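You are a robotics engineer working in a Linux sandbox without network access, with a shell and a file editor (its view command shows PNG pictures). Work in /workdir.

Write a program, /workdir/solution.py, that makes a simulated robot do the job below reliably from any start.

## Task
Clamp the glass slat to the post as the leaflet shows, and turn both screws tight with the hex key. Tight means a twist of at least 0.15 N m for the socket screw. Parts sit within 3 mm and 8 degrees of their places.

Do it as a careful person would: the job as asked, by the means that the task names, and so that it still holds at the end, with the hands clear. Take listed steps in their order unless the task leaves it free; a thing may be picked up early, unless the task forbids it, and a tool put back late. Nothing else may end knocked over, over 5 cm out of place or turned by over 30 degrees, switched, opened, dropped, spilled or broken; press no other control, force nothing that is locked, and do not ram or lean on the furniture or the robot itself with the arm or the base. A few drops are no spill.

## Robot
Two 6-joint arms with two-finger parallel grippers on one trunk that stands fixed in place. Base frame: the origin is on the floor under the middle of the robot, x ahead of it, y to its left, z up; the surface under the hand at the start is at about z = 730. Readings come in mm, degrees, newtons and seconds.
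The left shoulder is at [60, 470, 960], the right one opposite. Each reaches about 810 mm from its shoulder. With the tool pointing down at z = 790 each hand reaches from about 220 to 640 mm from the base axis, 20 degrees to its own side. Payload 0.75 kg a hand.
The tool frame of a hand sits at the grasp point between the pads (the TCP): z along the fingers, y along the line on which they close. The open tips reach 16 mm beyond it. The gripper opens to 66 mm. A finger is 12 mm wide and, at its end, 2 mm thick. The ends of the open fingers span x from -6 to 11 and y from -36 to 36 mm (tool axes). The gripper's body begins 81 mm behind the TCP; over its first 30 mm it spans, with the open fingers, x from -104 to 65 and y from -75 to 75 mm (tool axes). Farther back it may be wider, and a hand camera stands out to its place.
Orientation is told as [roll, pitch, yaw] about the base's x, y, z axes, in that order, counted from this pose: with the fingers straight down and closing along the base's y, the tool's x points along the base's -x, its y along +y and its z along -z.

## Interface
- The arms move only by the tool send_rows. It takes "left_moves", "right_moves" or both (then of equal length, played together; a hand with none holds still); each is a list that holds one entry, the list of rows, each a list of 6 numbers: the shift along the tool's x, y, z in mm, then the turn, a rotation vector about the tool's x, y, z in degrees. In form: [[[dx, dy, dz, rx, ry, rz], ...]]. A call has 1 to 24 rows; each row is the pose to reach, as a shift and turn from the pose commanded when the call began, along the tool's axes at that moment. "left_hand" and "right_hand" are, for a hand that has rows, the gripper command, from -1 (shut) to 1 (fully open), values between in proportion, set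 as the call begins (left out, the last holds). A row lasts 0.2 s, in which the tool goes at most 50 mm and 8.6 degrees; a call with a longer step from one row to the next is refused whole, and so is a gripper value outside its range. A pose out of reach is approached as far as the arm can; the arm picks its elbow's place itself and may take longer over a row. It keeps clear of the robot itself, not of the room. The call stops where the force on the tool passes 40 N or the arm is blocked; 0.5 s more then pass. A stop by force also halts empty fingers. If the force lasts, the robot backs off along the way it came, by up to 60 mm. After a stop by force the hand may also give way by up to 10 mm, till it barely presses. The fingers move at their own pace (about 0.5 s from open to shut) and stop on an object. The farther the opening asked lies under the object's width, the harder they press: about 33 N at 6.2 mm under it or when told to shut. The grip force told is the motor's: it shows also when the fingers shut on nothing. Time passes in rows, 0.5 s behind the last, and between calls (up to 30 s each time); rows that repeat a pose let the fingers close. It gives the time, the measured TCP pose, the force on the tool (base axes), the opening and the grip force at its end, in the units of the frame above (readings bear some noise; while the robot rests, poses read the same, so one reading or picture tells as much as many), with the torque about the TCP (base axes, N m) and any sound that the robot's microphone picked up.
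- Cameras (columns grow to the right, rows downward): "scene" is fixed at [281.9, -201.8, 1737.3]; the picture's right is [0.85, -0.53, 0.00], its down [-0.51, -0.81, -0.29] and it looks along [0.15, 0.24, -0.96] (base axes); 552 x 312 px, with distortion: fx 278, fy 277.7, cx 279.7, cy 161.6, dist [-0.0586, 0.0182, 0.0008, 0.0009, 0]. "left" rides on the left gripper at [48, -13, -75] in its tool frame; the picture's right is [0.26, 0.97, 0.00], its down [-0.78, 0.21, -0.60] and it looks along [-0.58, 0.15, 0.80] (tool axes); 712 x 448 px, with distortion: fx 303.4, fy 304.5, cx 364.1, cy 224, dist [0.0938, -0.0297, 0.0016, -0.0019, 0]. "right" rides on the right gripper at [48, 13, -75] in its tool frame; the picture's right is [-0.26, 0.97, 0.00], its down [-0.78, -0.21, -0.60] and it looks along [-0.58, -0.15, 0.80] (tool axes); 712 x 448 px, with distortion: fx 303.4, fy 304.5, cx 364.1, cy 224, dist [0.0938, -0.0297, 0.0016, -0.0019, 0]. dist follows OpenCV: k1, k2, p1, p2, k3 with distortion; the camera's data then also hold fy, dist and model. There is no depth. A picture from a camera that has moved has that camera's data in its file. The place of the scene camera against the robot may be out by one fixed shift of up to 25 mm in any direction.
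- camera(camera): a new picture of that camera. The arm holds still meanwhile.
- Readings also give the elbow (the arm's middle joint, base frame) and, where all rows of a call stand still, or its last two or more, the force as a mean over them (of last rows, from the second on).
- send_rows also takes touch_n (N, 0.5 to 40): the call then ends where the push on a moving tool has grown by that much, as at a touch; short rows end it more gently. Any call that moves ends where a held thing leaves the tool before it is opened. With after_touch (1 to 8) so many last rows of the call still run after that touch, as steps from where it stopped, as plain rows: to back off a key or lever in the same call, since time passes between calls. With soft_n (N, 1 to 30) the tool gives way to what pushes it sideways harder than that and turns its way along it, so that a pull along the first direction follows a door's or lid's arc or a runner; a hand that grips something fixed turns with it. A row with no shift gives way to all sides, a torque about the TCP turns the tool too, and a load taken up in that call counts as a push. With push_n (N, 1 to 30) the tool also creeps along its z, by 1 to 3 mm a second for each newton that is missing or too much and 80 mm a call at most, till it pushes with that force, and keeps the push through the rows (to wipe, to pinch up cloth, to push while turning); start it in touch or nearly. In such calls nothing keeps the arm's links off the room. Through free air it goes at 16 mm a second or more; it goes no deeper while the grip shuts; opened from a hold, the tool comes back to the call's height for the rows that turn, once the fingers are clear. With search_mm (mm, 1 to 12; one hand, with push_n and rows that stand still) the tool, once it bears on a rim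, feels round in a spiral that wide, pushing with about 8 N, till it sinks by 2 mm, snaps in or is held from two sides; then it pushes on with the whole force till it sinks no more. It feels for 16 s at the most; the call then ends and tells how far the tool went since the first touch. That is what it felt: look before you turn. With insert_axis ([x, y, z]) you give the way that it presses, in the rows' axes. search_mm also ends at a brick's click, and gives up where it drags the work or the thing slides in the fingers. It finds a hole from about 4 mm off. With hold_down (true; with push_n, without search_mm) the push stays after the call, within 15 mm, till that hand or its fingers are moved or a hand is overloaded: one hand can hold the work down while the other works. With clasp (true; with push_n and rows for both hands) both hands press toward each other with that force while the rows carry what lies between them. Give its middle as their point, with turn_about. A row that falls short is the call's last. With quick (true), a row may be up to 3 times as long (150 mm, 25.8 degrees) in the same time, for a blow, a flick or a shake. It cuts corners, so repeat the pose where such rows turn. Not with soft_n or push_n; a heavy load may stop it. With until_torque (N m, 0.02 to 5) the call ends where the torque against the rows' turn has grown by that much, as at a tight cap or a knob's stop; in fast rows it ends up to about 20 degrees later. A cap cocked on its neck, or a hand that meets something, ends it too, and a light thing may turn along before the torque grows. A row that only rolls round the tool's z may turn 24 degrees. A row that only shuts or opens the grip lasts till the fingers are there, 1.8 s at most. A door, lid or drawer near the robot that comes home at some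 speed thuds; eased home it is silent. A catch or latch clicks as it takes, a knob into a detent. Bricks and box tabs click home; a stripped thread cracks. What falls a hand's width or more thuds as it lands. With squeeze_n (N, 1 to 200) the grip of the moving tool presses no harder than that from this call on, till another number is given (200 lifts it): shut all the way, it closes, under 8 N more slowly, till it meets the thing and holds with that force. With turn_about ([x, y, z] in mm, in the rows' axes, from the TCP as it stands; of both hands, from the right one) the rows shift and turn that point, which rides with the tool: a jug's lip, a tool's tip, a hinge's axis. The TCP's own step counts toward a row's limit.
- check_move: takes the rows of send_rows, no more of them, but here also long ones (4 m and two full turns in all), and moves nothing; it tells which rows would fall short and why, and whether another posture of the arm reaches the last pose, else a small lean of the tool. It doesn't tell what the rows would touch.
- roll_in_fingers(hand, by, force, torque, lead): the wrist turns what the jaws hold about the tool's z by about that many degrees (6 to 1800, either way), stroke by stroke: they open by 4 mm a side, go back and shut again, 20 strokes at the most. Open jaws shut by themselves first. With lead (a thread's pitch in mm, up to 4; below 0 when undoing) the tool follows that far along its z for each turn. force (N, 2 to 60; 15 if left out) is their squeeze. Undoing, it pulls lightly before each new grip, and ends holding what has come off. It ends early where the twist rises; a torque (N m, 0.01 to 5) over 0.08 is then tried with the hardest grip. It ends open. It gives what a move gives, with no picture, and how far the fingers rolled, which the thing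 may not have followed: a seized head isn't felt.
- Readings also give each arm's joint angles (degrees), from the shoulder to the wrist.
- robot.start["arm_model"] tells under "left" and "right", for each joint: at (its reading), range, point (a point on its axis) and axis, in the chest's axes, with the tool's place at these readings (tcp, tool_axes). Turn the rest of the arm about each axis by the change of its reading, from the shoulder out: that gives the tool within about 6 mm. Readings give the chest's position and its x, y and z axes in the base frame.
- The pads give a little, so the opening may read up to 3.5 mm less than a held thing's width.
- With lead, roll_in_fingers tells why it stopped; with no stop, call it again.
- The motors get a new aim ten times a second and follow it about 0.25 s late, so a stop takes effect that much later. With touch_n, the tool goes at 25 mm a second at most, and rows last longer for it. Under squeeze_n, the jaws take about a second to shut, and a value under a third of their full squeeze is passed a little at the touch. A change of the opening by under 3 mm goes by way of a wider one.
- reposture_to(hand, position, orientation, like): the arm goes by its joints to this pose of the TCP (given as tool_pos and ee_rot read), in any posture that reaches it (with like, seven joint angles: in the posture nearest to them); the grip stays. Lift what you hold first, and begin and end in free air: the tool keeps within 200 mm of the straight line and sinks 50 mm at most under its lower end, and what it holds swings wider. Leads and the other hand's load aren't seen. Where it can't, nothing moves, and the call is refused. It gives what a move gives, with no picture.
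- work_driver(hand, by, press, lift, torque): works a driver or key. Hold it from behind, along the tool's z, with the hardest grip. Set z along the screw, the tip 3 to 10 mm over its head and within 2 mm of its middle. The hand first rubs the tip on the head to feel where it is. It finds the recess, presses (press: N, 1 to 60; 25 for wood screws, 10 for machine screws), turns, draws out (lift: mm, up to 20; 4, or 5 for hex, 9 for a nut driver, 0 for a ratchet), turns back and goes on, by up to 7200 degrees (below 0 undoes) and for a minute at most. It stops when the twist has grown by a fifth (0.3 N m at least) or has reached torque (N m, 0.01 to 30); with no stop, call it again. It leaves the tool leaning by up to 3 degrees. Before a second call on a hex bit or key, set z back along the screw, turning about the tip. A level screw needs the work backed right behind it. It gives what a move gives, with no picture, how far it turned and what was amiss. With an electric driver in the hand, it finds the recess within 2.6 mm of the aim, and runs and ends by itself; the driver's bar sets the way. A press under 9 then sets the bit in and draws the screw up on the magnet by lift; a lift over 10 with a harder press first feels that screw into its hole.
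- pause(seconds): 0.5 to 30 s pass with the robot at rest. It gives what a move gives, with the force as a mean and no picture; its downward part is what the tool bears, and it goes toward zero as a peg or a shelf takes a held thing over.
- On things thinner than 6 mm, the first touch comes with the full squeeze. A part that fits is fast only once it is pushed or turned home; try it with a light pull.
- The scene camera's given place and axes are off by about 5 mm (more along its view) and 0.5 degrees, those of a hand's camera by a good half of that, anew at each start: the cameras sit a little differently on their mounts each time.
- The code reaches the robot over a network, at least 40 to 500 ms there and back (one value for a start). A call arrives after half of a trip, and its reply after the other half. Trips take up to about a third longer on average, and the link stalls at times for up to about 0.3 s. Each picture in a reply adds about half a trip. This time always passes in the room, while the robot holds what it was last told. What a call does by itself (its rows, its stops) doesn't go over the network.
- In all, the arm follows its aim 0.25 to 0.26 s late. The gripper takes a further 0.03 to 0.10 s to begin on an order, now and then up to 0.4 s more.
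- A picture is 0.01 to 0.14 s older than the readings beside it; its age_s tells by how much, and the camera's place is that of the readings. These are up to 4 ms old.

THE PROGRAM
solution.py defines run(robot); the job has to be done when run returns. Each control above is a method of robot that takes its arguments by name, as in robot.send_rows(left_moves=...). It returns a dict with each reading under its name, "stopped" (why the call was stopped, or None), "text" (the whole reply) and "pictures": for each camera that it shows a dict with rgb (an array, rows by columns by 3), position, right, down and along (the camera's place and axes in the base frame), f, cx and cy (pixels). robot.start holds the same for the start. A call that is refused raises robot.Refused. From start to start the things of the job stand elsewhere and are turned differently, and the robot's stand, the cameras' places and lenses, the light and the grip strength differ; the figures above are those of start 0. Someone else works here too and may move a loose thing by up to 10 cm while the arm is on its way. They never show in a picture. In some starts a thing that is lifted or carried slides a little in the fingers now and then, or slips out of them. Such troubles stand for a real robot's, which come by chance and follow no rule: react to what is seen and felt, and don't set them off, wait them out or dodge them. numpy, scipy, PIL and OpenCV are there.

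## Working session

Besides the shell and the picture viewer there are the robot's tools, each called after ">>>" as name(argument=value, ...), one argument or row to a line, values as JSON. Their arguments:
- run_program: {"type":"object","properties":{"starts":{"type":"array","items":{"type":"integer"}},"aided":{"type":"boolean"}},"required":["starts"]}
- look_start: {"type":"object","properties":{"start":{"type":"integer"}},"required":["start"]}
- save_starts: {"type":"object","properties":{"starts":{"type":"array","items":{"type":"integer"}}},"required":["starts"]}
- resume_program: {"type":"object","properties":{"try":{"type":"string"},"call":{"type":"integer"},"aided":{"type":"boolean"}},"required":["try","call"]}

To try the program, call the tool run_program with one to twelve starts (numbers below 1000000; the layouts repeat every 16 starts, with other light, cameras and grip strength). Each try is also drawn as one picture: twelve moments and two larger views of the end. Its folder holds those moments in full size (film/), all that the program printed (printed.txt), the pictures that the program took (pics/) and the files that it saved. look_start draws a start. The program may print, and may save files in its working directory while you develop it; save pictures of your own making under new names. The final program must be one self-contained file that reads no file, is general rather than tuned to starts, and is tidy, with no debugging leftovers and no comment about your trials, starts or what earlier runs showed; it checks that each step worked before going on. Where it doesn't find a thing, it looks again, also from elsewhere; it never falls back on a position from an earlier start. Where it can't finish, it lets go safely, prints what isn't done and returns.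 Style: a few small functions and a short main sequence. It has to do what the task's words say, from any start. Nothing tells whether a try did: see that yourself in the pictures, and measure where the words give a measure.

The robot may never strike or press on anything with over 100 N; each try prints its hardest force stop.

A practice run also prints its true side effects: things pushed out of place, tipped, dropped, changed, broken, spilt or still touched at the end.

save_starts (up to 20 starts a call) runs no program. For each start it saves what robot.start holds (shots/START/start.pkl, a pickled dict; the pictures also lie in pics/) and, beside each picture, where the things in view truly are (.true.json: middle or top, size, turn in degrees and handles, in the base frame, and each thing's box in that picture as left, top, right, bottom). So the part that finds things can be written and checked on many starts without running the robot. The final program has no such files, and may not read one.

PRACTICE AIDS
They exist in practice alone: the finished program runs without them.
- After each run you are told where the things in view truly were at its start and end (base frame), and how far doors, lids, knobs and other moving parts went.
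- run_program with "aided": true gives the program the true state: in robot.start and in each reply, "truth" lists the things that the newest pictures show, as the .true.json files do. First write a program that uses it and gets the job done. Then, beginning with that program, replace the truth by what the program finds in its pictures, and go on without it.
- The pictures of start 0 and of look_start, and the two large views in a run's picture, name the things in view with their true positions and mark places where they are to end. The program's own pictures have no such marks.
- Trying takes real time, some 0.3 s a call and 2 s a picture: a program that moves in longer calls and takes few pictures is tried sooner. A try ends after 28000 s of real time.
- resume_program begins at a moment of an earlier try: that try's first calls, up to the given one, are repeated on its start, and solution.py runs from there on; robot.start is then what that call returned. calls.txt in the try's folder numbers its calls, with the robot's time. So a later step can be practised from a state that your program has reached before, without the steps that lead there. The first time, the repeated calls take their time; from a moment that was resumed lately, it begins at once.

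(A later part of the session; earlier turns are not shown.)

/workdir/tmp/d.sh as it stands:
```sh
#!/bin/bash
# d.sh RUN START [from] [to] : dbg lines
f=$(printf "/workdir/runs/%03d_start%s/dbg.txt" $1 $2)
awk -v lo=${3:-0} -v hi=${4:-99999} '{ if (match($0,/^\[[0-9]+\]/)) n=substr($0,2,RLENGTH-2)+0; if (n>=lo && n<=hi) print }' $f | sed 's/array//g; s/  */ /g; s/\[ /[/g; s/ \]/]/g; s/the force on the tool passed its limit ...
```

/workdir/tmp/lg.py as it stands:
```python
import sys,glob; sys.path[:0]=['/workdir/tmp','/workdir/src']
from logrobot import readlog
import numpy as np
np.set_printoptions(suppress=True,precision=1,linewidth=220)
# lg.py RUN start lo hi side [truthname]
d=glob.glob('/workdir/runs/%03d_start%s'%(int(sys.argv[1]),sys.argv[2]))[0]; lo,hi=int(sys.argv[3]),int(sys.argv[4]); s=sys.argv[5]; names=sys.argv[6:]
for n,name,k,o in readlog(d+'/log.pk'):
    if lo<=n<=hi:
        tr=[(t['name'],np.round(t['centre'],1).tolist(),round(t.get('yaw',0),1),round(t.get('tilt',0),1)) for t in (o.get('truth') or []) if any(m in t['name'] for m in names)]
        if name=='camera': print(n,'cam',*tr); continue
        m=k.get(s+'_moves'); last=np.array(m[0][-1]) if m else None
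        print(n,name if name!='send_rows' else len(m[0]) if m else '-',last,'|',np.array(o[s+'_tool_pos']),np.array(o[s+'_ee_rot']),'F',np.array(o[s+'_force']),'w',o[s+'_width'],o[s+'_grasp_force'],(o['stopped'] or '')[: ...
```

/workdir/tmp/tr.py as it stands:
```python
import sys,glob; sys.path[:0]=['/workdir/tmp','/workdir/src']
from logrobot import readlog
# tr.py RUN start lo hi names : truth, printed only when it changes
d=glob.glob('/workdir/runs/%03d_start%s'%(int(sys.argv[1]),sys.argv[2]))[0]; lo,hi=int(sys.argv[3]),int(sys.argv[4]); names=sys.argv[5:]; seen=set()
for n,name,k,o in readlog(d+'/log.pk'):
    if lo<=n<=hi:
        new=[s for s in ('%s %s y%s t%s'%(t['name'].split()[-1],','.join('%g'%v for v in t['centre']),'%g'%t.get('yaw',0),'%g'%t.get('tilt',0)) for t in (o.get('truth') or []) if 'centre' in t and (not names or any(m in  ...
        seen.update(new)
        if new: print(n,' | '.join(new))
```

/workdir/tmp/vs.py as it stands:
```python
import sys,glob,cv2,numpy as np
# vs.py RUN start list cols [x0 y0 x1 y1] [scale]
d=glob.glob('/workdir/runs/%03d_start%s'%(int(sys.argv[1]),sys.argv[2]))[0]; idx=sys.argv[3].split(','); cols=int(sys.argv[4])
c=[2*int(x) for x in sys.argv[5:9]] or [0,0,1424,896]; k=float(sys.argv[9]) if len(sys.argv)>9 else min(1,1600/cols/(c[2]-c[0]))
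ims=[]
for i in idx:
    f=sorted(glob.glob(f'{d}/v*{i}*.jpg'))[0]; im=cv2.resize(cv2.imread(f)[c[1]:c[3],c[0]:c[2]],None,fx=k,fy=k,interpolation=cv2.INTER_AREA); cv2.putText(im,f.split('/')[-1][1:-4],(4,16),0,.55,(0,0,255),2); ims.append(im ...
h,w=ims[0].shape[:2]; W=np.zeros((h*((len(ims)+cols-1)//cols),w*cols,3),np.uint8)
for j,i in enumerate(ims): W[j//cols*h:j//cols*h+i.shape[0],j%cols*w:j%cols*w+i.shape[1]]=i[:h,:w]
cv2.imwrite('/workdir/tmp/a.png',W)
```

```bash
cd /workdir; for s in 3 4 6 9; do echo == $s; python3 tmp/tr.py 40 $s 0 $([ $s = 6 ] && echo 270 || echo 200) screw jig | cut -c1-150; done; W=260 tmp/d.sh 40 6 101 270 | grep -E "slid|!|width|MISH"
```

```text
== 3
0 screw 455,-189,759 y-16 t0 | screw 328,-373,759 y-121 t0 | jig 583,10,759 y-90 t0
175 screw 413,-190,759 y-16 t0 | jig 541,9,759 y-90 t0
176 screw 365,-189,759 y-16 t0 | jig 493,10,759 y-90 t0
177 screw 365,-149,759 y-16 t0 | jig 494,50,759 y-90 t0
178 screw 365,-71,759 y-17 t0 | jig 495,127,759 y-91 t0
179 screw 366,77,759 y-17 t0 | jig 497,274,759 y-91 t0
180 screw 366,132,759 y-17 t0 | jig 497,329,759 y-91 t0
188 jig 497,328,759 y-91 t0
199 screw 237,-50,759 y-121 t0
== 4
0 screw 351,-375,759 y18 t0 | screw 323,-336,759 y103 t0 | jig 583,-90,759 y-90 t0
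120 screw 306,-376,759 y18 t1 | screw 273,-338,759 y103 t15 | jig 539,-93,759 y-90 t0
121 screw 265,-375,759 y18 t0 | screw 111,-249,5 y17 t82 | jig 498,-92,759 y-90 t0
127 screw 271,-374,759 y18 t0 | jig 504,-90,759 y-90 t0
128 jig 505,-90,759 y-90 t0
130 screw 271,-334,759 y18 t0 | jig 504,-50,759 y-90 t0
131 screw 269,-254,759 y18 t0 | jig 502,30,759 y-90 t0
132 screw 268,-103,759 y18 t0 | jig 500,182,759 y-90 t0
133 screw 266,47,759 y18 t0 | jig 500,330,759 y-90 t0
134 screw 267,57,759 y18 t0 | jig 499,341,759 y-90 t0
== 6
0 screw 494,-147,759 y-88 t0 | screw 336,-203,759 y-131 t0 | jig 583,60,759 y-90 t0
124 jig 540,59,759 y-90 t0
125 jig 502,60,759 y-90 t0
126 jig 501,103,759 y-90 t0
127 jig 502,178,759 y-90 t0
128 jig 504,321,759 y-91 t0
129 jig 504,326,759 y-91 t0
166 jig 499,348,759 y-91 t0
169 jig 508,344,759 y-89 t0
170 jig 509,344,759 y-89 t0
173 jig 487,350,759 y-92 t0
175 jig 516,342,759 y-88 t0
176 jig 522,341,759 y-87 t0
196 screw 428,144,747 y-99 t83 | screw 285,52,747 y-106 t83
205 screw 410,154,747 y-100 t83 | jig 510,348,759 y-89 t0
206 screw 393,156,747 y-102 t83 | jig 499,347,759 y-91 t0
207 screw 384,158,747 y-103 t83 | jig 493,347,759 y-92 t0
209 screw 389,156,747 y-103 t83 | jig 497,346,759 y-91 t0
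210 screw 390,155,747 y-103 t83 | jig 498,345,759 y-91 t0
212 screw 424,142,747 y-99 t83 | jig 520,338,759 y-88 t0
213 screw 399,152,747 y-102 t83 | jig 504,344,759 y-90 t0
215 screw 399,153,747 y-102 t83
218 screw 394,154,747 y-103 t83 | jig 501,345,759 y-91 t0
219 screw 376,159,747 y-104 t83 | jig 489,346,759 y-93 t0
249 screw 422,140,747 y-100 t83 | jig 519,336,759 y-88 t0
251 screw 375,160,747 y-104 t83 | jig 487,348,759 y-93 t0
252 screw 374,161,747 y-104 t83
253 screw 415,143,747 y-100 t83 | jig 513,338,759 y-88 t0
255 screw 392,155,747 y-103 t83 | jig 499,346,759 y-91 t0
259 jig 499,345,759 y-91 t0
== 9
0 screw 426,-228,759 y36 t0 | screw 451,-377,759 y17 t0 | jig 583,-40,759 y-90 t0
135 screw 382,-229,759 y36 t0 | screw 406,-378,759 y17 t0 | jig 539,-41,759 y-90 t0
136 screw 343,-227,759 y36 t0 | screw 368,-376,759 y17 t0 | jig 500,-39,759 y-90 t0
137 screw 341,-184,759 y36 t0 | screw 366,-333,759 y17 t0 | jig 498,4,759 y-90 t0
138 screw 343,-106,759 y36 t0 | screw 368,-255,759 y17 t0 | jig 500,82,759 y-90 t0
139 screw 343,42,759 y35 t0 | screw 366,-107,759 y16 t0 | jig 501,229,759 y-90 t0
140 screw 344,142,759 y35 t0 | screw 368,-7,759 y16 t0 | jig 503,329,759 y-90 t0
144 jig 503,328,759 y-91 t0
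145 screw 342,142,759 y35 t0 | screw 365,-7,759 y16 t0 | jig 502,328,759 y-91 t0
146 screw 341,142,759 y35 t0 | screw 364,-7,759 y16 t0 | jig 501,327,759 y-91 t0
[113] width 7.7 8
[123] width 27.9 28
[123] slide [-80.23 -0. 0.] [-80.23 0. 0.] [([-14., 0., 0.]), ([-14., 0., 0.])] [7.7, 27.9] [([4.1, -0.7, 8.9]), ([1.7, 2.8, 13.5])]
[124] slide [-35.3 0.89 0.] [-37.58 1.38 -0.] [([-8.38, 0.8 , -2.52]), ([-12.8 , 1.24, -2.52])] [7.7, 27.9] [([20.8, -3.7, -0.6]), ([17.4, 5.3, -0.6])]
[125] slide [1.71 0.51 0.] [1.44 0.57 -0.] [([-7.57, 1.26, -5.67]), ([-10.77, 1.75, -1.61])] [7.7, 27.9] [([17.5, -2.7, -1.5]), ([19.6, 3.9, 4.3])]
[125] slide [3.53 285.33 0.] [0.3 286.05 -0.] [([0.18, 14. , -0.]), ([0.18, 14. , -0.])] [7.7, 27.9] [([17.5, -2.7, -1.5]), ([19.6, 3.9, 4.3])]
[126] slide [4.05 240.81 -0.] [0.38 241.62 0.] [([1.14, 13.69, -6.09]), ([0.24, 6.16, 1.12])] [7.7, 27.9] [([8.9, -9.8, -5.7]), ([-7.4, -20.6, 4.6])]
[127] slide [5.04 162.07 -0.] [-2.09 163.65 0.] [([3.27, 18.58, -8.26]), ([-1.91, 3.99, 5.25])] [7.9, 27.9] [([-1.8, -10.7, -0.1]), ([-7.3, -22. , 8.9])]
[128] slide [-0.2 13.45 -0.] [-0.25 13.46 0.] [([2.74, 21.24, -6.44]), ([-2. , 1.09, 4.62])] [8.0, 27.9] [([-6.7, -17.2, 5.6]), ([-7.3, -25. , 2.1])]
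[129] ! send_rows stopped in row 2 (left hand): the held thing left the tool; the commanded pose is now the measured one | 
[129] slide [7.67 -10.12 -0.] [-3.62 -7.62 0.] [([2.74, 21.24, -6.44]), ([-2. , 1.09, 4.62])] [0.0, 27.9] [([0.1, 0.2, -0.4]), ([3.2, 10.8, 6.3])]
[144] slid [-1.01 19.14 -0.13 -0.03 0.03 0.73]
[156] width 7.9 8
[165] width 28.0 28
[165] slide [-5.04 18.3 0.] [2.65 16.66 0.] [([-3.71, 13.5 , -0.]), ([-3.71, 13.5 , -0.])] [7.9, 28.0] [([3.9, 3.3, 9.6]), ([-0.9, -1.6, 10.1])]
[166] slide [-0.96 -4.8 -0.] [7.75 -6.65 0.] [([-6.27, 15.39, -0.49]), ([4.97, 1.31, -1.68])] [8.3, 28.0] [([0.1, -9. , 2.3]), ([-7.3, -30.1, 0.6])]
[167] slide [-1.1 -4.62 -0.] [7.68 -6.49 0.] [([-6.25, 7.53, 0.14]), ([10.87, -0.84, -3.78])] [8.2, 27.7] [([4.7, -1.7, 3.9]), ([-9.4, 5.8, 0.])]
[168] slide [-1.16 -4.41 -0.] [7.6 -6.28 0.] [([-5.33, -3.6 , -0.56]), ([15.75, 0.67, -6.37])] [8.2, 28.0] [([10.1, 3.3, 2.]), ([-9.9, 19.8, -0.7])]
[169] slide [-1.22 1.49 -0.] [-8.02 2.94 0.] [([-5.62, -5.19, 0.21]), ([7.72, 6.26, -7.98])] [8.3, 28.1] [([13.5, 6.4, 4.1]), ([-7.7, 9.6, 0.7])]
[170] slide [-1.29 2.29 0.] [-10.85 4.32 -0.] [([-8.57, 3.36, -1.33]), ([-0.26, 3.65, -8.26])] [8.3, 28.1] [([15.5, 9. , 0.8]), ([-7.9, -17.4, 2.6])]
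[171] slide [-1.25 2.06 0.] [-10.66 4.07 -0.] [([-10.98, 9.9 , 0.42]), ([-8.57, 2.63, -0.98])] [8.3, 28.1] [([20.6, 0.9, 5.5]), ([-2.8, -19.9, 13.4])]
[172] slide [-1.06 1.9 0.] [-10.55 3.93 -0.] [([-11.12, 8.66, 2.38]), ([-18.88, 9.11, 0.77])] [8.3, 28.1] [([15. , -9.6, 5.8]), ([13.3, -1. , 5.5])]
[173] slide [7.11 -7.49 0.] [23.55 -11. -0.] [([-6.2, 7.3, 6.3]), ([3.8 , -6.17, -5.46])] [8.5, 28.1] [([4. , -3.3, 8.6]), ([2.3, -20.3, -5.9])]
[174] slide [6.55 -6.78 0.] [23.05 -10.3 0.] [([0.69, -2.42, 9.73]), ([23.55, -11.82, -3.92])] [8.3, 28.1] [([-4.9, 1.3, 7.9]), ([-14.7, 9.7, 5.2])]
[186] slid [-18.75 4.35 -0.29 -0.05 0.06 -2.86]
[194] width 8.2 8
[204] width 28.0 28
[204] slide [-3.13 7.63 0.] [-33.39 14.05 0.] [([-4.98, 13.08, -0.]), ([-4.98, 13.08, -0.])] [8.2, 28.0] [([-2.2, 0.6, 10.7]), ([-1.2, -1.6, 8.7])]
[205] slide [0.59 -4.24 -0.] [-12.78 -1.4 0.] [([-3.49, 6.74, 0.56]), ([-17.45, 14.35, -6.23])] [8.2, 28.2] [([-3.5, -9.7, 3.8]), ([17.8, 6.7, -5.9])]
[206] slide [1.5 -4.7 -0.] [6.94 -5.86 0.] [([-3.58, 6.28, 3.15]), ([-9.77, 5.3 , -11.76])] [8.2, 28.1] [([-8.9, -0.5, 6.7]), ([14.4, -4. , -4.9])]
[207] slide [2.07 -5.59 -0.] [17.85 -8.93 0.] [([-0.4 , -2.2 , 5.04]), ([4.99, 0.71, -7.91])] [8.2, 28.2] [([-0.2, 3.4, 5.7]), ([3.5, 16.1, 8.5])]
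[208] slide [1.83 -5.37 -0.] [17.59 -8.71 0.] [([0.17, -4.2 , 5.67]), ([21.89, -9.96, -0.35])] [8.2, 28.2] [([1.9, 10.9, 3.9]), ([-16.6, -5.4, 13.8])]
[209] slide [1.36 -3.11 -0.] [11.42 -5.24 0.] [([0.59, -4.88, 5.74]), ([32.98, -16.79, 1.47])] [8.2, 28.1] [([-2.8, 6.8, 3.1]), ([-29. , -10.1, 5.6])]
[210] ! send_rows stopped in row 2 (right hand): the arm was blocked; the commanded pose is now the measured one | 
[210] slide [1.57 -2.93 -0.] [10.12 -4.74 0.] [([0.59, -4.88, 5.74]), ([32.98, -16.79, 1.47])] [8.2, 28.0] [([2.1, -0.1, -2.1]), ([2.3, 5.6, 3.4])]
[211] slide [1.15 -2.77 -0.] [9.4 -4.51 0.] [([1.81, -7.85, 9.59]), ([41.26, -20.38, 0.7])] [8.2, 28.3] [([1.6, 4.6, 8.5]), ([-19.3, -1.8, 1.9])]
[212] slide [-2.44 9.2 -0.] [-30.41 15.13 0.] [([2.09, -6.09, 7.14]), ([11.41, -0.24, -0.91])] [8.0, 28.7] [([-3.8, -2.7, -0.5]), ([-3.9, 18.6, 0.7])]
[213] slide [-1.21 -0.28 -0.] [-0.42 -0.44 0.] [([-1.34, -0.19, 1.96]), ([13.37, -6.79, -4.48])] [8.0, 27.7] [([-9.2, -3. , -4.4]), ([9. , -16.2, -2.1])]
[228] slid [13.98 -0.4 -0.11 -0.02 0.03 2.61]
[238] width 7.7 8
[247] width 28.1 28
[247] slide [-0.58 -3.43 0.] [26.97 -9.23 0.] [([-2.29, -13.81, -0.]), ([-2.29, -13.81, -0.])] [7.7, 28.1] [([-9.2, -4.7, 10.7]), ([0.7, 4.3, 10.1])]
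[248] slide [-1.17 -0.07 0.] [27.65 -6.13 -0.] [([-3.2 , -13. , 1.19]), ([22.45, -20.2 , 5.88])] [8.3, 28.4] [([6.1, 15.2, 4.7]), ([-10.5, 15.4, 11.4])]
[249] slide [-4.25 16.1 0.] [-26.95 20.88 0.] [([-5.46, 10.93, -4.62]), ([-3.37, -10.85, 9.03])] [8.3, 28.8] [([7.7, 2.3, -5.3]), ([-29.2, -19.3, 7.5])]
[250] slide [-2.11 8.11 0.] [-28.38 13.63 0.] [([-8.33, 12.35, -2.38]), ([-27.94, 7.29, 13.51])] [7.9, 28.8] [([0. , -15.1, 6.2]), ([13.5, -0.1, 9.4])]
[251] slide [2.77 -8.34 -0.] [27.06 -13.45 0.] [([-8.12, -8.89, 0.63]), ([-1.3 , 8.94, 2.31])] [8.3, 28.7] [([-4.1, -10. , 7.3]), ([26.4, 25.3, -13.])]
[252] slide [2.51 -8.11 -0.] [28.43 -13.56 0.] [([-5.43, -13.56, 0.07]), ([23.85, -5.91, -3.43])] [8.3, 28.4] [([13.6, 20.3, 2.2]), ([-5.3, 15.7, -5.2])]
[253] slide [0.93 7.88 -0.] [-20.59 12.41 0.] [([-2.88, 3.83, 1.33]), ([3.61, -5.04, 2.24])] [7.6, 28.6] [([10.4, 12.1, 4.8]), ([-23.6, -12.5, 11.1])]
[254] slide [1.09 6.96 -0.] [-20.62 11.52 0.] [([-3.38, 1.16, 7.56]), ([-13.47, 14.26, 4.55])] [7.6, 28.6] [([-15.5, -19.2, 11.9]), ([7.5, 3.2, 6.3])]
[255] slide [0.56 -4.21 -0.] [7.6 -5.69 0.] [([-1.84, 3.62, 5.67]), ([-7.66, 2.9 , 0.98])] [7.6, 28.1] [([-11.3, -6.6, 0.3]), ([2.4, -27.2, -2.1])]
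[256] slide [0.34 -3.96 -0.] [7.6 -5.48 0.] [([-0.85, 4.16, 8.61]), ([-1.5 , -6.13, -1.89])] [7.6, 28.1] [([1.4, 2.9, 7.2]), ([-4.8, -8.1, -1.1])]
[268] slid [4.41 -0.04 -0.25 -0.04 0.06 0.77]
[268] MARK slid
```

```bash
cd /workdir; ls runs/040_start9/film | head -30; python3 -c "
from PIL import Image
im=Image.open('runs/040_start9/film.png'); print(im.size)"
```

```text
00_0s.png
01_38s.png
02_80s.png
03_105s.png
04_159s.png
05_232s.png
06_320s.png
07_443s.png
08_613s.png
09_736s.png
10_861s.png
11_998s.png
(1280, 1000)
```

View /workdir/runs/040_start9/film.png

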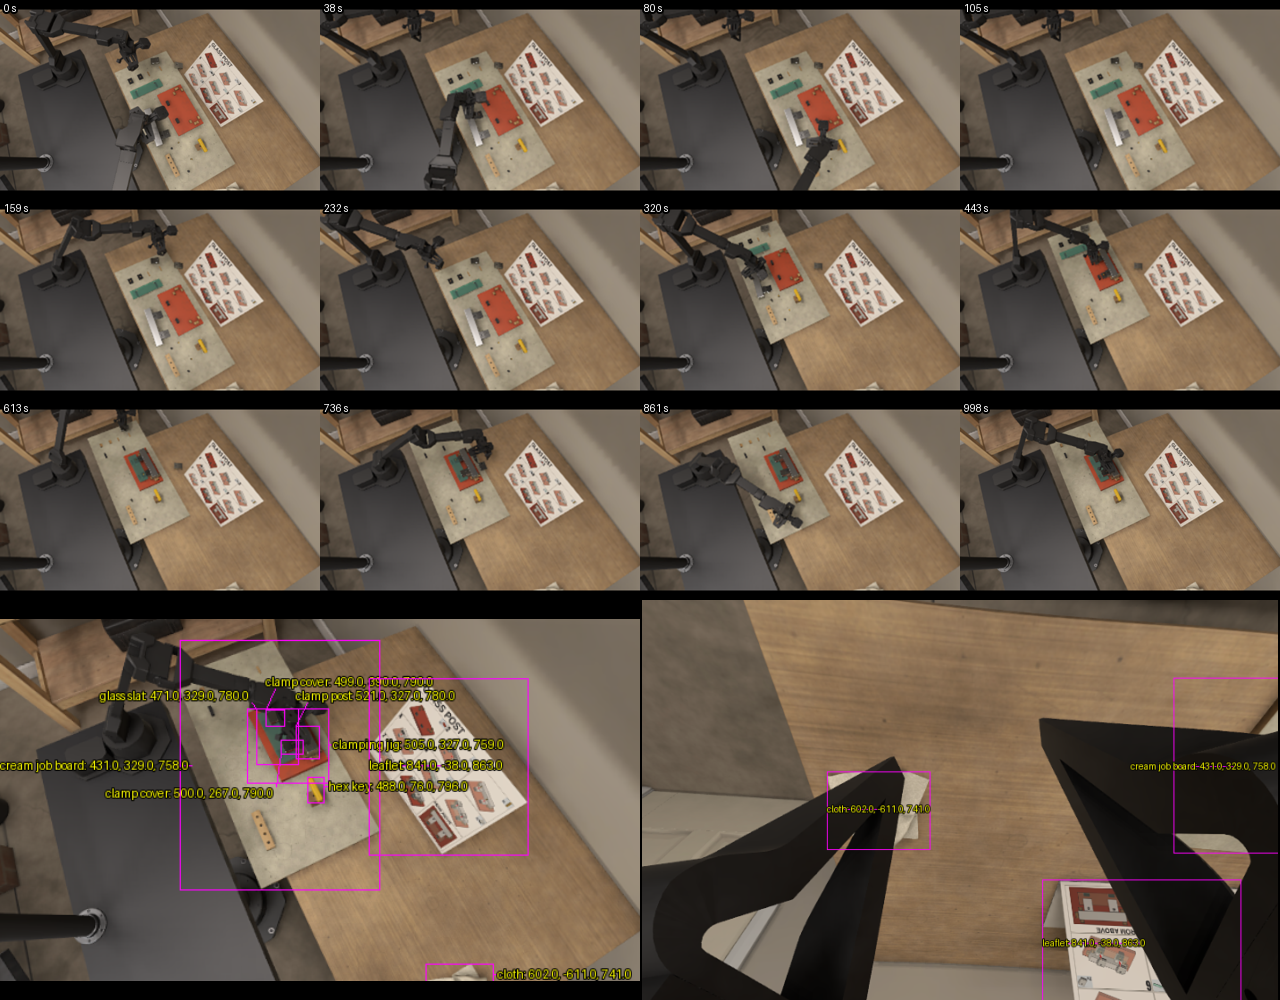

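```bash
cd /workdir; python3 tmp/lg.py 40 6 108 130 left | grep -v " - None" | cut -c1-170; python3 tmp/lg.py 40 12 146 152 right | cut -c1-170;  python3 tmp/lg.py 40 12 139 152 left | grep -v "None"| cut -c1-170; for s in 1 15 9; do W=200 tmp/d.sh 40 $s 100 160 | grep -E "slid"; done
```

```text
108 2 [-1.6  2.1  7.1 -0.2  0.1 -0.2] | [521.6 370.8 761.4] [  1.    1.1 -92.2] F [-5.6  2.1  2.6] w 25.8 0.0 
109 3 [ 0.8 -6.7  5.3  1.2  0.2  0. ] | [520.8 370.  759.4] [  0.9   1.3 -92.2] F [1.6 0.  2.2] w 25.8 0.0 
110 3 [ 1.6 -4.1  2.7  0.7  0.1 -0. ] | [518.1 370.5 757.6] [  0.6   1.6 -92.2] F [ 3.4 -0.7  8. ] w 25.9 0.1 
111 4 [ 0.2 -1.8  4.1  0.5  0.1  0. ] | [517.9 370.6 757.6] [  0.5   1.4 -92.2] F [ 3.5 -0.4  9.2] w 25.6 0.0 
112 3 [0. 0. 0. 0. 0. 0.] | [518.8 370.5 757.5] [  0.5   1.4 -92.2] F [ 4.3 -1.7  7.7] w 7.7 17.2 
113 3 [0. 0. 0. 0. 0. 0.] | [518.8 370.5 757.4] [  0.5   1.4 -92.2] F [ 4.1 -0.7  8.9] w 7.7 16.3 
115 cam
117 cam
124 6 [ -5.3 -47.8  -9.    0.3  -0.    0.4] | [473.9 369.4 758.1] [  0.2   1.4 -92.2] F [20.8 -3.7 -0.6] w 7.7 16.5 
125 6 [  0.2 -36.6   0.8  -0.6  -0.2  -0.2] | [436.7 369.6 758. ] [  0.7   1.3 -92.4] F [17.5 -2.7 -1.5] w 7.7 16.9 
126 6 [55.9  8.3 -4.5 -1.6  0.2 -1.3] | [436.7 415.2 757.7] [  0.4   1.3 -92.3] F [ 8.9 -9.8 -5.7] w 7.7 16.7 
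127 12 [86.  -0.4  8.   0.5  0.4  0.1] | [436.8 497.3 758. ] [  0.4   1.4 -92.1] F [ -1.8 -10.7  -0.1] w 7.9 26.9 
128 22 [159.4  -4.4   6.1   0.4   0.9  -0.5] | [443.3 649.4 758.1] [  0.2   1.6 -92.3] F [ -6.7 -17.2   5.6] w 8.0 27.1 
129 2 [21.8  0.9 -2.9 -0.4  0.5 -0.4] | [439.  688.1 761.7] [  0.8   2.6 -90.2] F [ 0.1  0.2 -0.4] w 0.0 21.4 stopped in row 2 (left hand): 
130 2 [-14.3   1.9   2.    0.7  -1.1   0.9] | [444.2 676.  761.3] [  0.7   2.  -91.3] F [0.8 0.8 1.4] w 0.0 20.8 
146 3 [ 0.6  3.7  5.6 -0.6  0.1  0.2] | [ 391.4 -381.3  773.3] [ 0.4 -2.  81.8] F [-1.4  0.   3.2] w 45.8 0.1 
147 3 [ 2.5  5.7  1.5 -0.8  0.3  0.1] | [ 388.8 -380.8  771.9] [ 1.  -1.9 81.8] F [2.7 0.9 1.3] w 45.8 0.0 
148 4 [ 1.7 -1.  15.6  0.2 -0.   0.1] | [ 388.6 -381.   758. ] [ 1.  -2.  81.9] F [0.6 0.9 6.1] w 46.0 0.0 
149 4 [ 0.8  1.6  3.  -0.5  0.2  0. ] | [ 388.9 -381.3  757.9] [ 0.8 -2.1 81.9] F [-0.5  1.  14.9] w 46.3 0.7 
150 3 [0. 0. 0. 0. 0. 0.] | [ 388.5 -381.7  758.1] [ 0.9 -2.  82. ] F [-1.7  0.3 15.1] w 28.9 9.6 
151 3 [0. 0. 0. 0. 0. 0.] | [ 388.7 -381.6  758.3] [ 0.9 -1.9 82.1] F [-4.1 -1.6  1.2] w 27.8 32.7 stopped in row 2 (right hand):
152 - None | [ 388.7 -381.5  758.3] [ 0.9 -1.9 82.1] F [-4.  -0.7 -2.6] w 27.8 32.5 
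139 4 [ 0.4 -1.5  4.7  0.5  0.2  0. ] | [524.8 226.4 757.4] [ -1.3   4.6 -94. ] F [ 7.7 -0.2 17.6] w 25.7 0.0 
140 3 [0. 0. 0. 0. 0. 0.] | [523.  225.  757.4] [ -1.6   4.5 -93.9] F [ 0.3  2.6 16.9] w 7.8 24.0 
141 3 [0. 0. 0. 0. 0. 0.] | [523.  225.  757.4] [ -1.6   4.5 -93.9] F [ 0.7  2.2 16.3] w 7.8 23.8 
143 cam
145 cam
152 2 [ 0.2 -0.9  2.9  0.3  0.1  0. ] | [522.9 224.6 757.1] [ -1.6   4.7 -93.8] F [ 5.3 -3.3  6.6] w 7.8 24.1 
[138] slide [-34.78 381.62 0.] [-33.08 381.26 0.] [([-1.27, 13.94, 0.]), ([-1.27, 13.94, 0.])] [7.8, 28.0] [([-3.3, 2.1, 9.8]), ([-3.7, -0.7, 14.7])]
[139] slide [-32.11 339.21 0.] [-32.25 339.24 0.] [([-2.09, 11.09, -5.74]), ([-3.68, 12.48, 0.56])] [7.8, 28.0] [([10.5, -15. , -5.2]), ([-5.4, -14.9, 3.8])]
[140] slide [-22.57 258.34 0.] [-24.83 258.81 -0.] [([-0.45, 11.83, -8.96]), ([-3.65, 9.91, 3.22])] [7.8, 28.0] [([11.1, -11.2, -1.6]), ([-6.8, -18.2, 6.8])]
[141] slide [-10.4 107.77 0.] [-9.65 107.61 -0.] [([-1.49, 13.38, -8.75]), ([-2.61, 5.29, 2.66])] [7.8, 28.0] [([-5.8, -11.8, 3.3]), ([-5.7, -20.2, 2.2])]
[142] slide [-0.7 1.44 0.] [-0.34 1.37 -0.] [([-2.18, 15.42, -4.55]), ([-2.84, 5.77, 2.87])] [7.8, 28.0] [([-2.3, -18.9, 9.]), ([-6.1, -21.4, 3.3])]
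[154] slid [1.38 6.3 -0.11 -0.01 0.02 0.67]
[154] MARK slid
[126] slide [-21.38 484.14 0.] [-27.19 485.33 0.] [([-0.62, 13.99, 0.]), ([-0.62, 13.99, 0.])] [8.0, 27.7] [([-6.9, 2.9, 11.3]), ([-0.4, 1.8, 7.8])]
[127] slide [-22.7 441.53 -0.] [-25.6 442.12 0.] [([-3.33, 9.9 , -1.96]), ([-1.26, 12.63, 0.07])] [7.9, 28.0] [([8.2, -16.9, 0.2]), ([-8.4, -13.1, 3.1])]
[128] slide [-18.05 361.97 0.] [-20.02 362.38 0.] [([-2.86, 10.81, -4.27]), ([-0.37, 12.01, -0.91])] [7.9, 28.0] [([9. , -14.8, -0.3]), ([-7.1, -17.6, 1.6])]
[129] slide [-10.21 211.7 0.] [-10.55 211.77 0.] [([-2.62, 12.29, -6.72]), ([0.79, 9.17, -1.75])] [7.9, 28.0] [([11.6, -11.7, -0.5]), ([-7.3, -18.5, 1.8])]
[130] slide [-3.73 62.93 0.] [-1.18 62.4 0.] [([-3.24, 12.33, -3.08]), ([2.47, 10.43, -0.14])] [7.9, 27.7] [([-0.1, -15.5, 8.2]), ([-1. , -13.1, 5.3])]
[131] slide [0.05 -0.22 0.] [0.3 -0.27 0.] [([-3.27, 13.71, -4.48]), ([2.81, 8.61, -1.82])] [7.9, 28.1] [([-3., -16., 1.]), ([-7.1, -20.7, 0.6])]
[143] slid [3.31 6.98 0.04 0.01 -0.02 0.03]
[143] MARK slid
[134] slide [-82.34 -0. 0.] [-82.34 0. 0.] [([-14., 0., 0.]), ([-14., 0., 0.])] [7.7, 28.0] [([-0.7, -0.4, 13.3]), ([-2.8, -1.2, 4.7])]
[135] slide [-38.08 1.5 -0.] [-37.24 1.32 0.] [([-9.78, 1.35, -2.31]), ([-9.79, 1.19, -2.45])] [7.7, 28.0] [([19.2, -2.9, -0.3]), ([18.1, 1.7, -0.5])]
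[136] slide [1.71 -0.46 -0.] [1.68 -0.46 0.] [([-8.45, 0.93, -3.85]), ([-8.07, 0.78, -5.04])] [7.7, 28.0] [([18.3, -4. , 0.8]), ([18.9, 1.5, -0.7])]
[136] slide [2.65 377.82 -0.] [0.55 378.27 0.] [([0.1, 14. , -0.]), ([0.1, 14. , -0.])] [7.7, 28.0] [([18.3, -4. , 0.8]), ([18.9, 1.5, -0.7])]
[137] slide [3.6 333.95 0.] [1.66 334.36 -0.] [([1.21, 10.26, -2.94]), ([1.16, 10.69, -7.84])] [7.7, 28.0] [([8. , -13.8, -1.2]), ([-6.1, -13.1, -8.2])]
[138] slide [4.35 255.27 0.] [-0.56 256.31 -0.] [([2.68, 14.73, -5.25]), ([-0.51, 9.07, 0.28])] [8.1, 28.0] [([8.3, -13.2, -0.3]), ([-8.3, -22.7, 14.6])]
[139] slide [1.1 104.48 0.] [0.38 104.64 0.] [([2.07, 17.26, -3.78]), ([0.03, 3.77, 1.19])] [8.1, 28.0] [([-3.3, -13. , 5.1]), ([-8. , -23.8, 4.3])]
[140] slide [2.08 -1.81 0.] [-2.24 -0.89 0.] [([3.97, 19.95, -5.39]), ([-2.02, -1.35, 1.82])] [8.1, 28.0] [([-4.4, -13.9, 0.7]), ([-10.7, -26.2, 3.9])]
[141] slide [2.37 -3.16 0.] [-2.5 -2.12 0.] [([6.02, 5.64, -4.62]), ([-4.19, 8.22, -4.9])] [8.1, 27.9] [([-13.1, -14.3, 4.1]), ([12.2, 18.3, -6.6])]
[142] slide [2.28 -3.25 0.] [-2.71 -2.18 0.] [([8.04, -2.67, -2.73]), ([-6.59, 11.64, -8.05])] [8.0, 27.9] [([-13.1, -4.1, 5.7]), ([14.3, 11.1, -1.5])]
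[143] slide [2.33 -3.03 0.] [-2.63 -1.97 0.] [([10.1 , -9.62, -0.35]), ([-8.93, 14.08, -12.04])] [8.0, 27.9] [([-16.1, 2.4, 6.4]), ([19.6, 14.2, -2.7])]
[144] slide [2.27 -2.49 0.] [-2.12 -1.56 0.] [([12.16, -9.6 , -0.21]), ([-10.86, 10.41, -15.33])] [8.0, 27.9] [([-13.8, 9.8, 3.2]), ([17. , 3.1, -1.7])]
[145] slide [1.4 -1.54 0.] [0.51 -1.35 0.] [([13.46, -6.29, 1.33]), ([-10.44, 4.51, -18.34])] [8.0, 27.9] [([-13.9, 9.8, 5.2]), ([12.6, -3.8, -1.3])]
[156] slid [2.14 10.8 -0.05 -0.01 -0.01 0.84]
[156] MARK slid
```

```bash
cd /workdir; W=160 tmp/d.sh 40 3 282 384 | grep -E "refit pad|close|MISH|fitted|find" | head -30; W=160 tmp/d.sh 40 15 248 360 | grep -E "refit pad|close|MISH|fitted"; grep -h "refit pad" runs/040_start*/dbg.txt | awk '{printf "%s ",$4}'; python3 tmp/vs.py 40 3 0284,0320,0337,0334 2 130 60 580 400
```

```text
[282] fitted pin [-0.7 -0.17 0. 0. -0. 0.02]
[284] refit pad 0.0 [-1.64 0.29 -0.18]
[284] MISHAP the pad is not where it was
[287] find pad 0 0 None
[290] find pad 1 0.69 [218.76 543.15 730.]
[290] close 0 None
[293] find pad 2 0.86 [373.59 648.88 750.]
[295] close 0.82 (([304.39, 650.37, 749.99]), -1, 0)
[297] refit pad 0.61 [-0.4 -1.14 -0.12]
[299] refit pad 0.58 [0.18 0.78 0.14]
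[318] refit pad 0.65 [0.54 -0.91 0.35]
[318] fitted pad [0.54 -0.91 -0.01 0. 0. 0.35]
[320] refit pad 0.0 [1.48 0.52 0.18]
[320] MISHAP the pad is not where it was
[325] find pad 0 0.65 [463.15 393.01 760.]
[327] close 0.56 (([487.11, 389.79, 760.]), 93, 0)
[329] find pad 1 0.51 [472.05 393.51 760.]
[331] find pad 2 0.86 [373.32 648.79 750.]
[333] close 0.76 (([373.08, 652.64, 742.01]), -1, 0)
[335] refit pad 0.58 [2.97 -3.21 0.03]
[337] refit pad 0.5 [0.51 -0.04 -0.]
[337] MISHAP the pad is not where it was
[342] find pad 0 0.83 [373.77 649.25 750.]
[344] close 0.86 (([374.02, 649.09, 749.99]), -1, 0)
[346] refit pad 0.63 [-1.07 0.59 -0.33]
[348] refit pad 0.55 [0.89 -0.22 0.47]
[348] MISHAP the pad is not where it was
[353] find pad 0 0.82 [373.98 649.43 750.]
[355] close 0.89 (([373.6 , 649.01, 749.99]), -1, 0)
[357] refit pad 0.58 [-0.7 -0.24 -0.1]
[248] fitted pin [0.84 0.3 0. -0. 0. -0.19]
[250] refit pad 0.56 [1.76 0.84 -0.39]
[252] refit pad 0.5 [0.87 2.02 -0.05]
[252] MISHAP the pad is not where it was
[259] close 0.93 (([376.29, 660.8 , 742.01]), 180, 0)
[261] refit pad 0.77 [0.92 -1. 0.38]
[263] refit pad 0.56 [0.51 1.65 -0.16]
[295] refit pad 0.69 [-0.77 0.67 -0.88]
[295] fitted pad [-0.77 0.67 0. -0. -0. -0.88]
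[297] refit pad 0.54 [1.44 0.81 -0.37]
[297] MISHAP the pad is not where it was
[304] close 0.93 (([306.36, 660.57, 742.01]), 179, 0)
[306] refit pad 0.77 [0.72 -1.12 0.56]
[308] refit pad 0.57 [0.97 1.69 -0.07]
[360] refit pad 0.66 [-0.95 -0.12 -0.23]
[360] fitted pad [-0.95 -0.12 0.01 -0. -0. -0.23]
0.9 0.93 0.8 0.93 0.92 0.81 0.86 0.81 0.71 0.82 0.66 0.81 0.63 0.87 0.82 0.82 0.78 0.84 0.61 0.56 0.5 0.77 0.56 0.69 0.54 0.77 0.57 0.66 0.0 0.61 0.58 0.65 0.0 0.58 0.5 0.63 0.55 0.58 0.51 0.63 0.51 0.58 0.52 0.89 0.69 0.74 0.92 0.74 0.7 0.91 0.91 0.74 0.92 0.76 0.79 0.87 0.77 0.65 0.89 0.87 0.66 Traceback (most recent call last):
  File "/workdir/tmp/vs.py", line 7, in <module>
    f=sorted(glob.glob(f'{d}/v*{i}*.jpg'))[0]; im=cv2.resize(cv2.imread(f)[c[1]:c[3],c[0]:c[2]],None,fx=k,fy=k,interpolation=cv2.INTER_AREA); cv2.putText(im,f.split('/')[-1][1:-4],(4,16),0,.55,(0,0,255),2); ims.append(im)
      ~~~~~~~~~~~~~~~~~~~~~~~~~~~~~~~~~~~~^^^
IndexError: list index out of range
```

View /workdir/tmp/a.png

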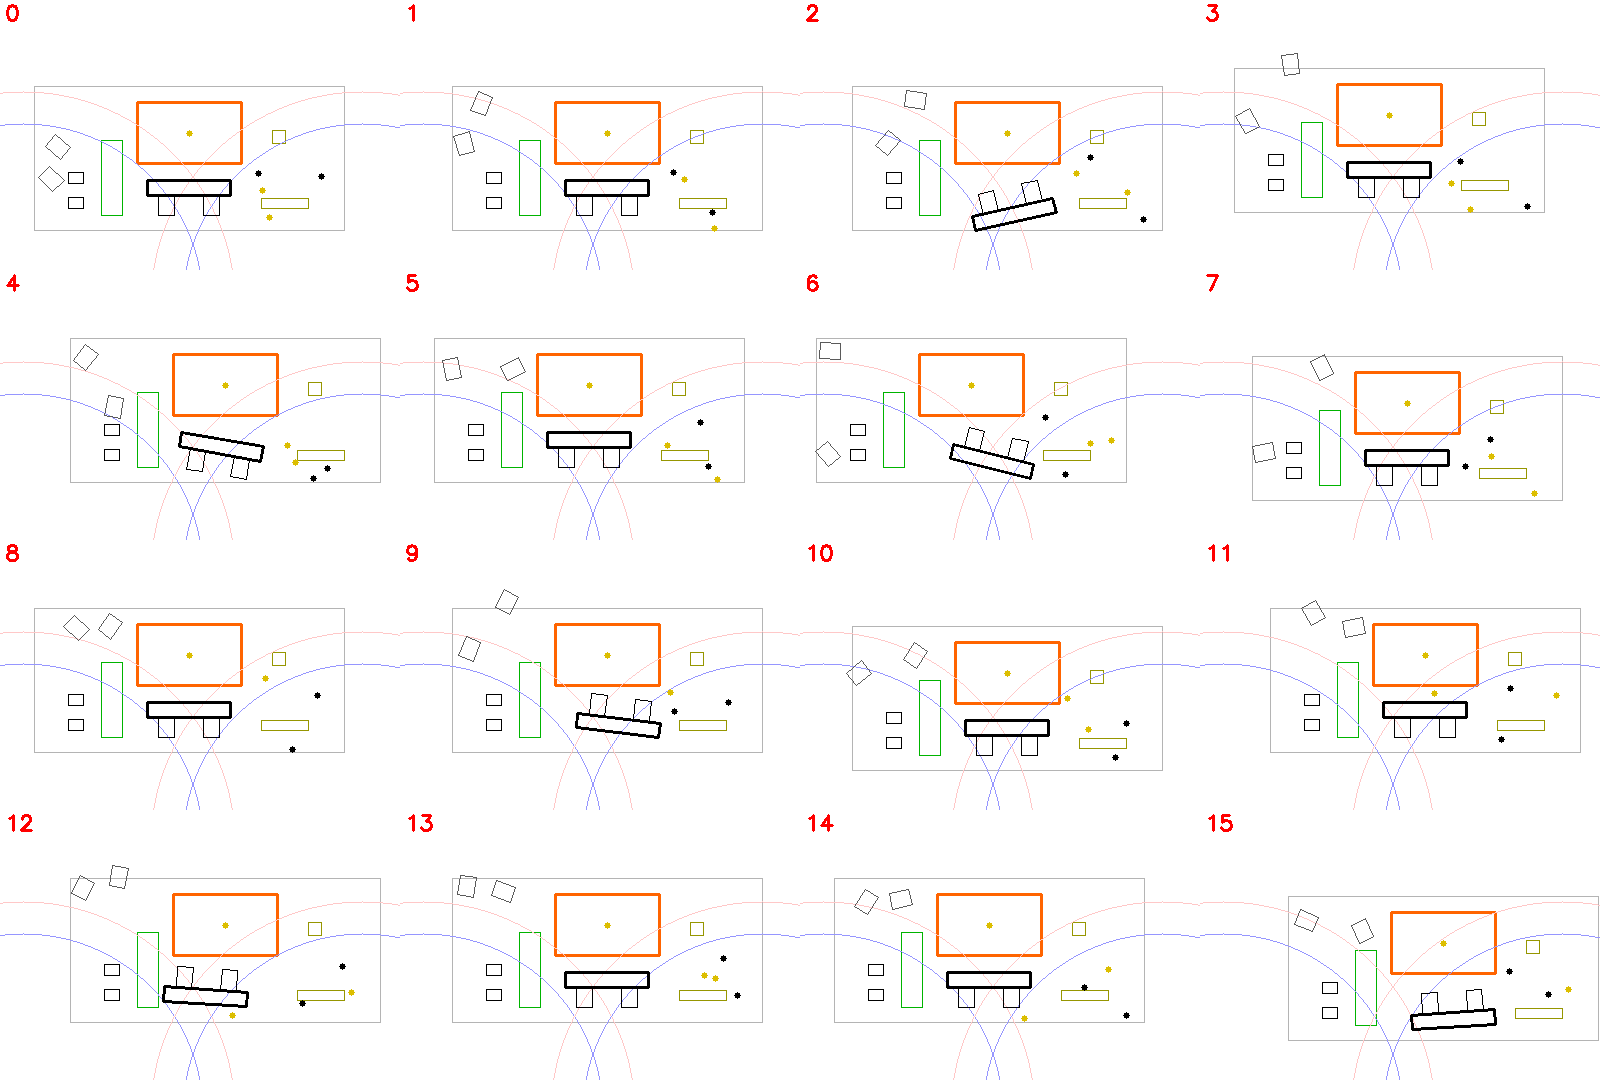

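```bash
cd /workdir; W=160 tmp/d.sh 40 3 0 156 | grep -A1 -E "find pad" | head; python3 tmp/vs.py 40 3 0284,0320,0337,0348 2 130 60 580 400
```

```text
[85] find pad 0 0.89 [460.43 328.99 749.99]
[87] close 0.7 (([460.15, 328.67, 750.]), 1, 0)
[89] find pad 1 0.82 [461.12 328.5 750.]
[91] close 0.67 (([459.97, 330.3 , 749.99]), -2, 0)
[93] find pad 2 0.67 [376.38 75.28 750.]
[95] close 0.72 (([375.6 , 73.91, 750.]), 0, 0)
[97] find pad 0 0.9 [460.32 328.98 749.99]
[99] close 0.69 (([460.17, 328.5 , 750.]), 1, 0)
[101] find pad 1 0.79 [461.01 328.03 750.]
[103] close 0.68 (([459.55, 329.9 , 750.]), 177, 0)
```

```bash
cd /workdir; python3 tmp/vs.py 40 3 0085,0087,0093,0095,0337,0348 2 130 60 580 400 0.8
```

```text
(no output)
```

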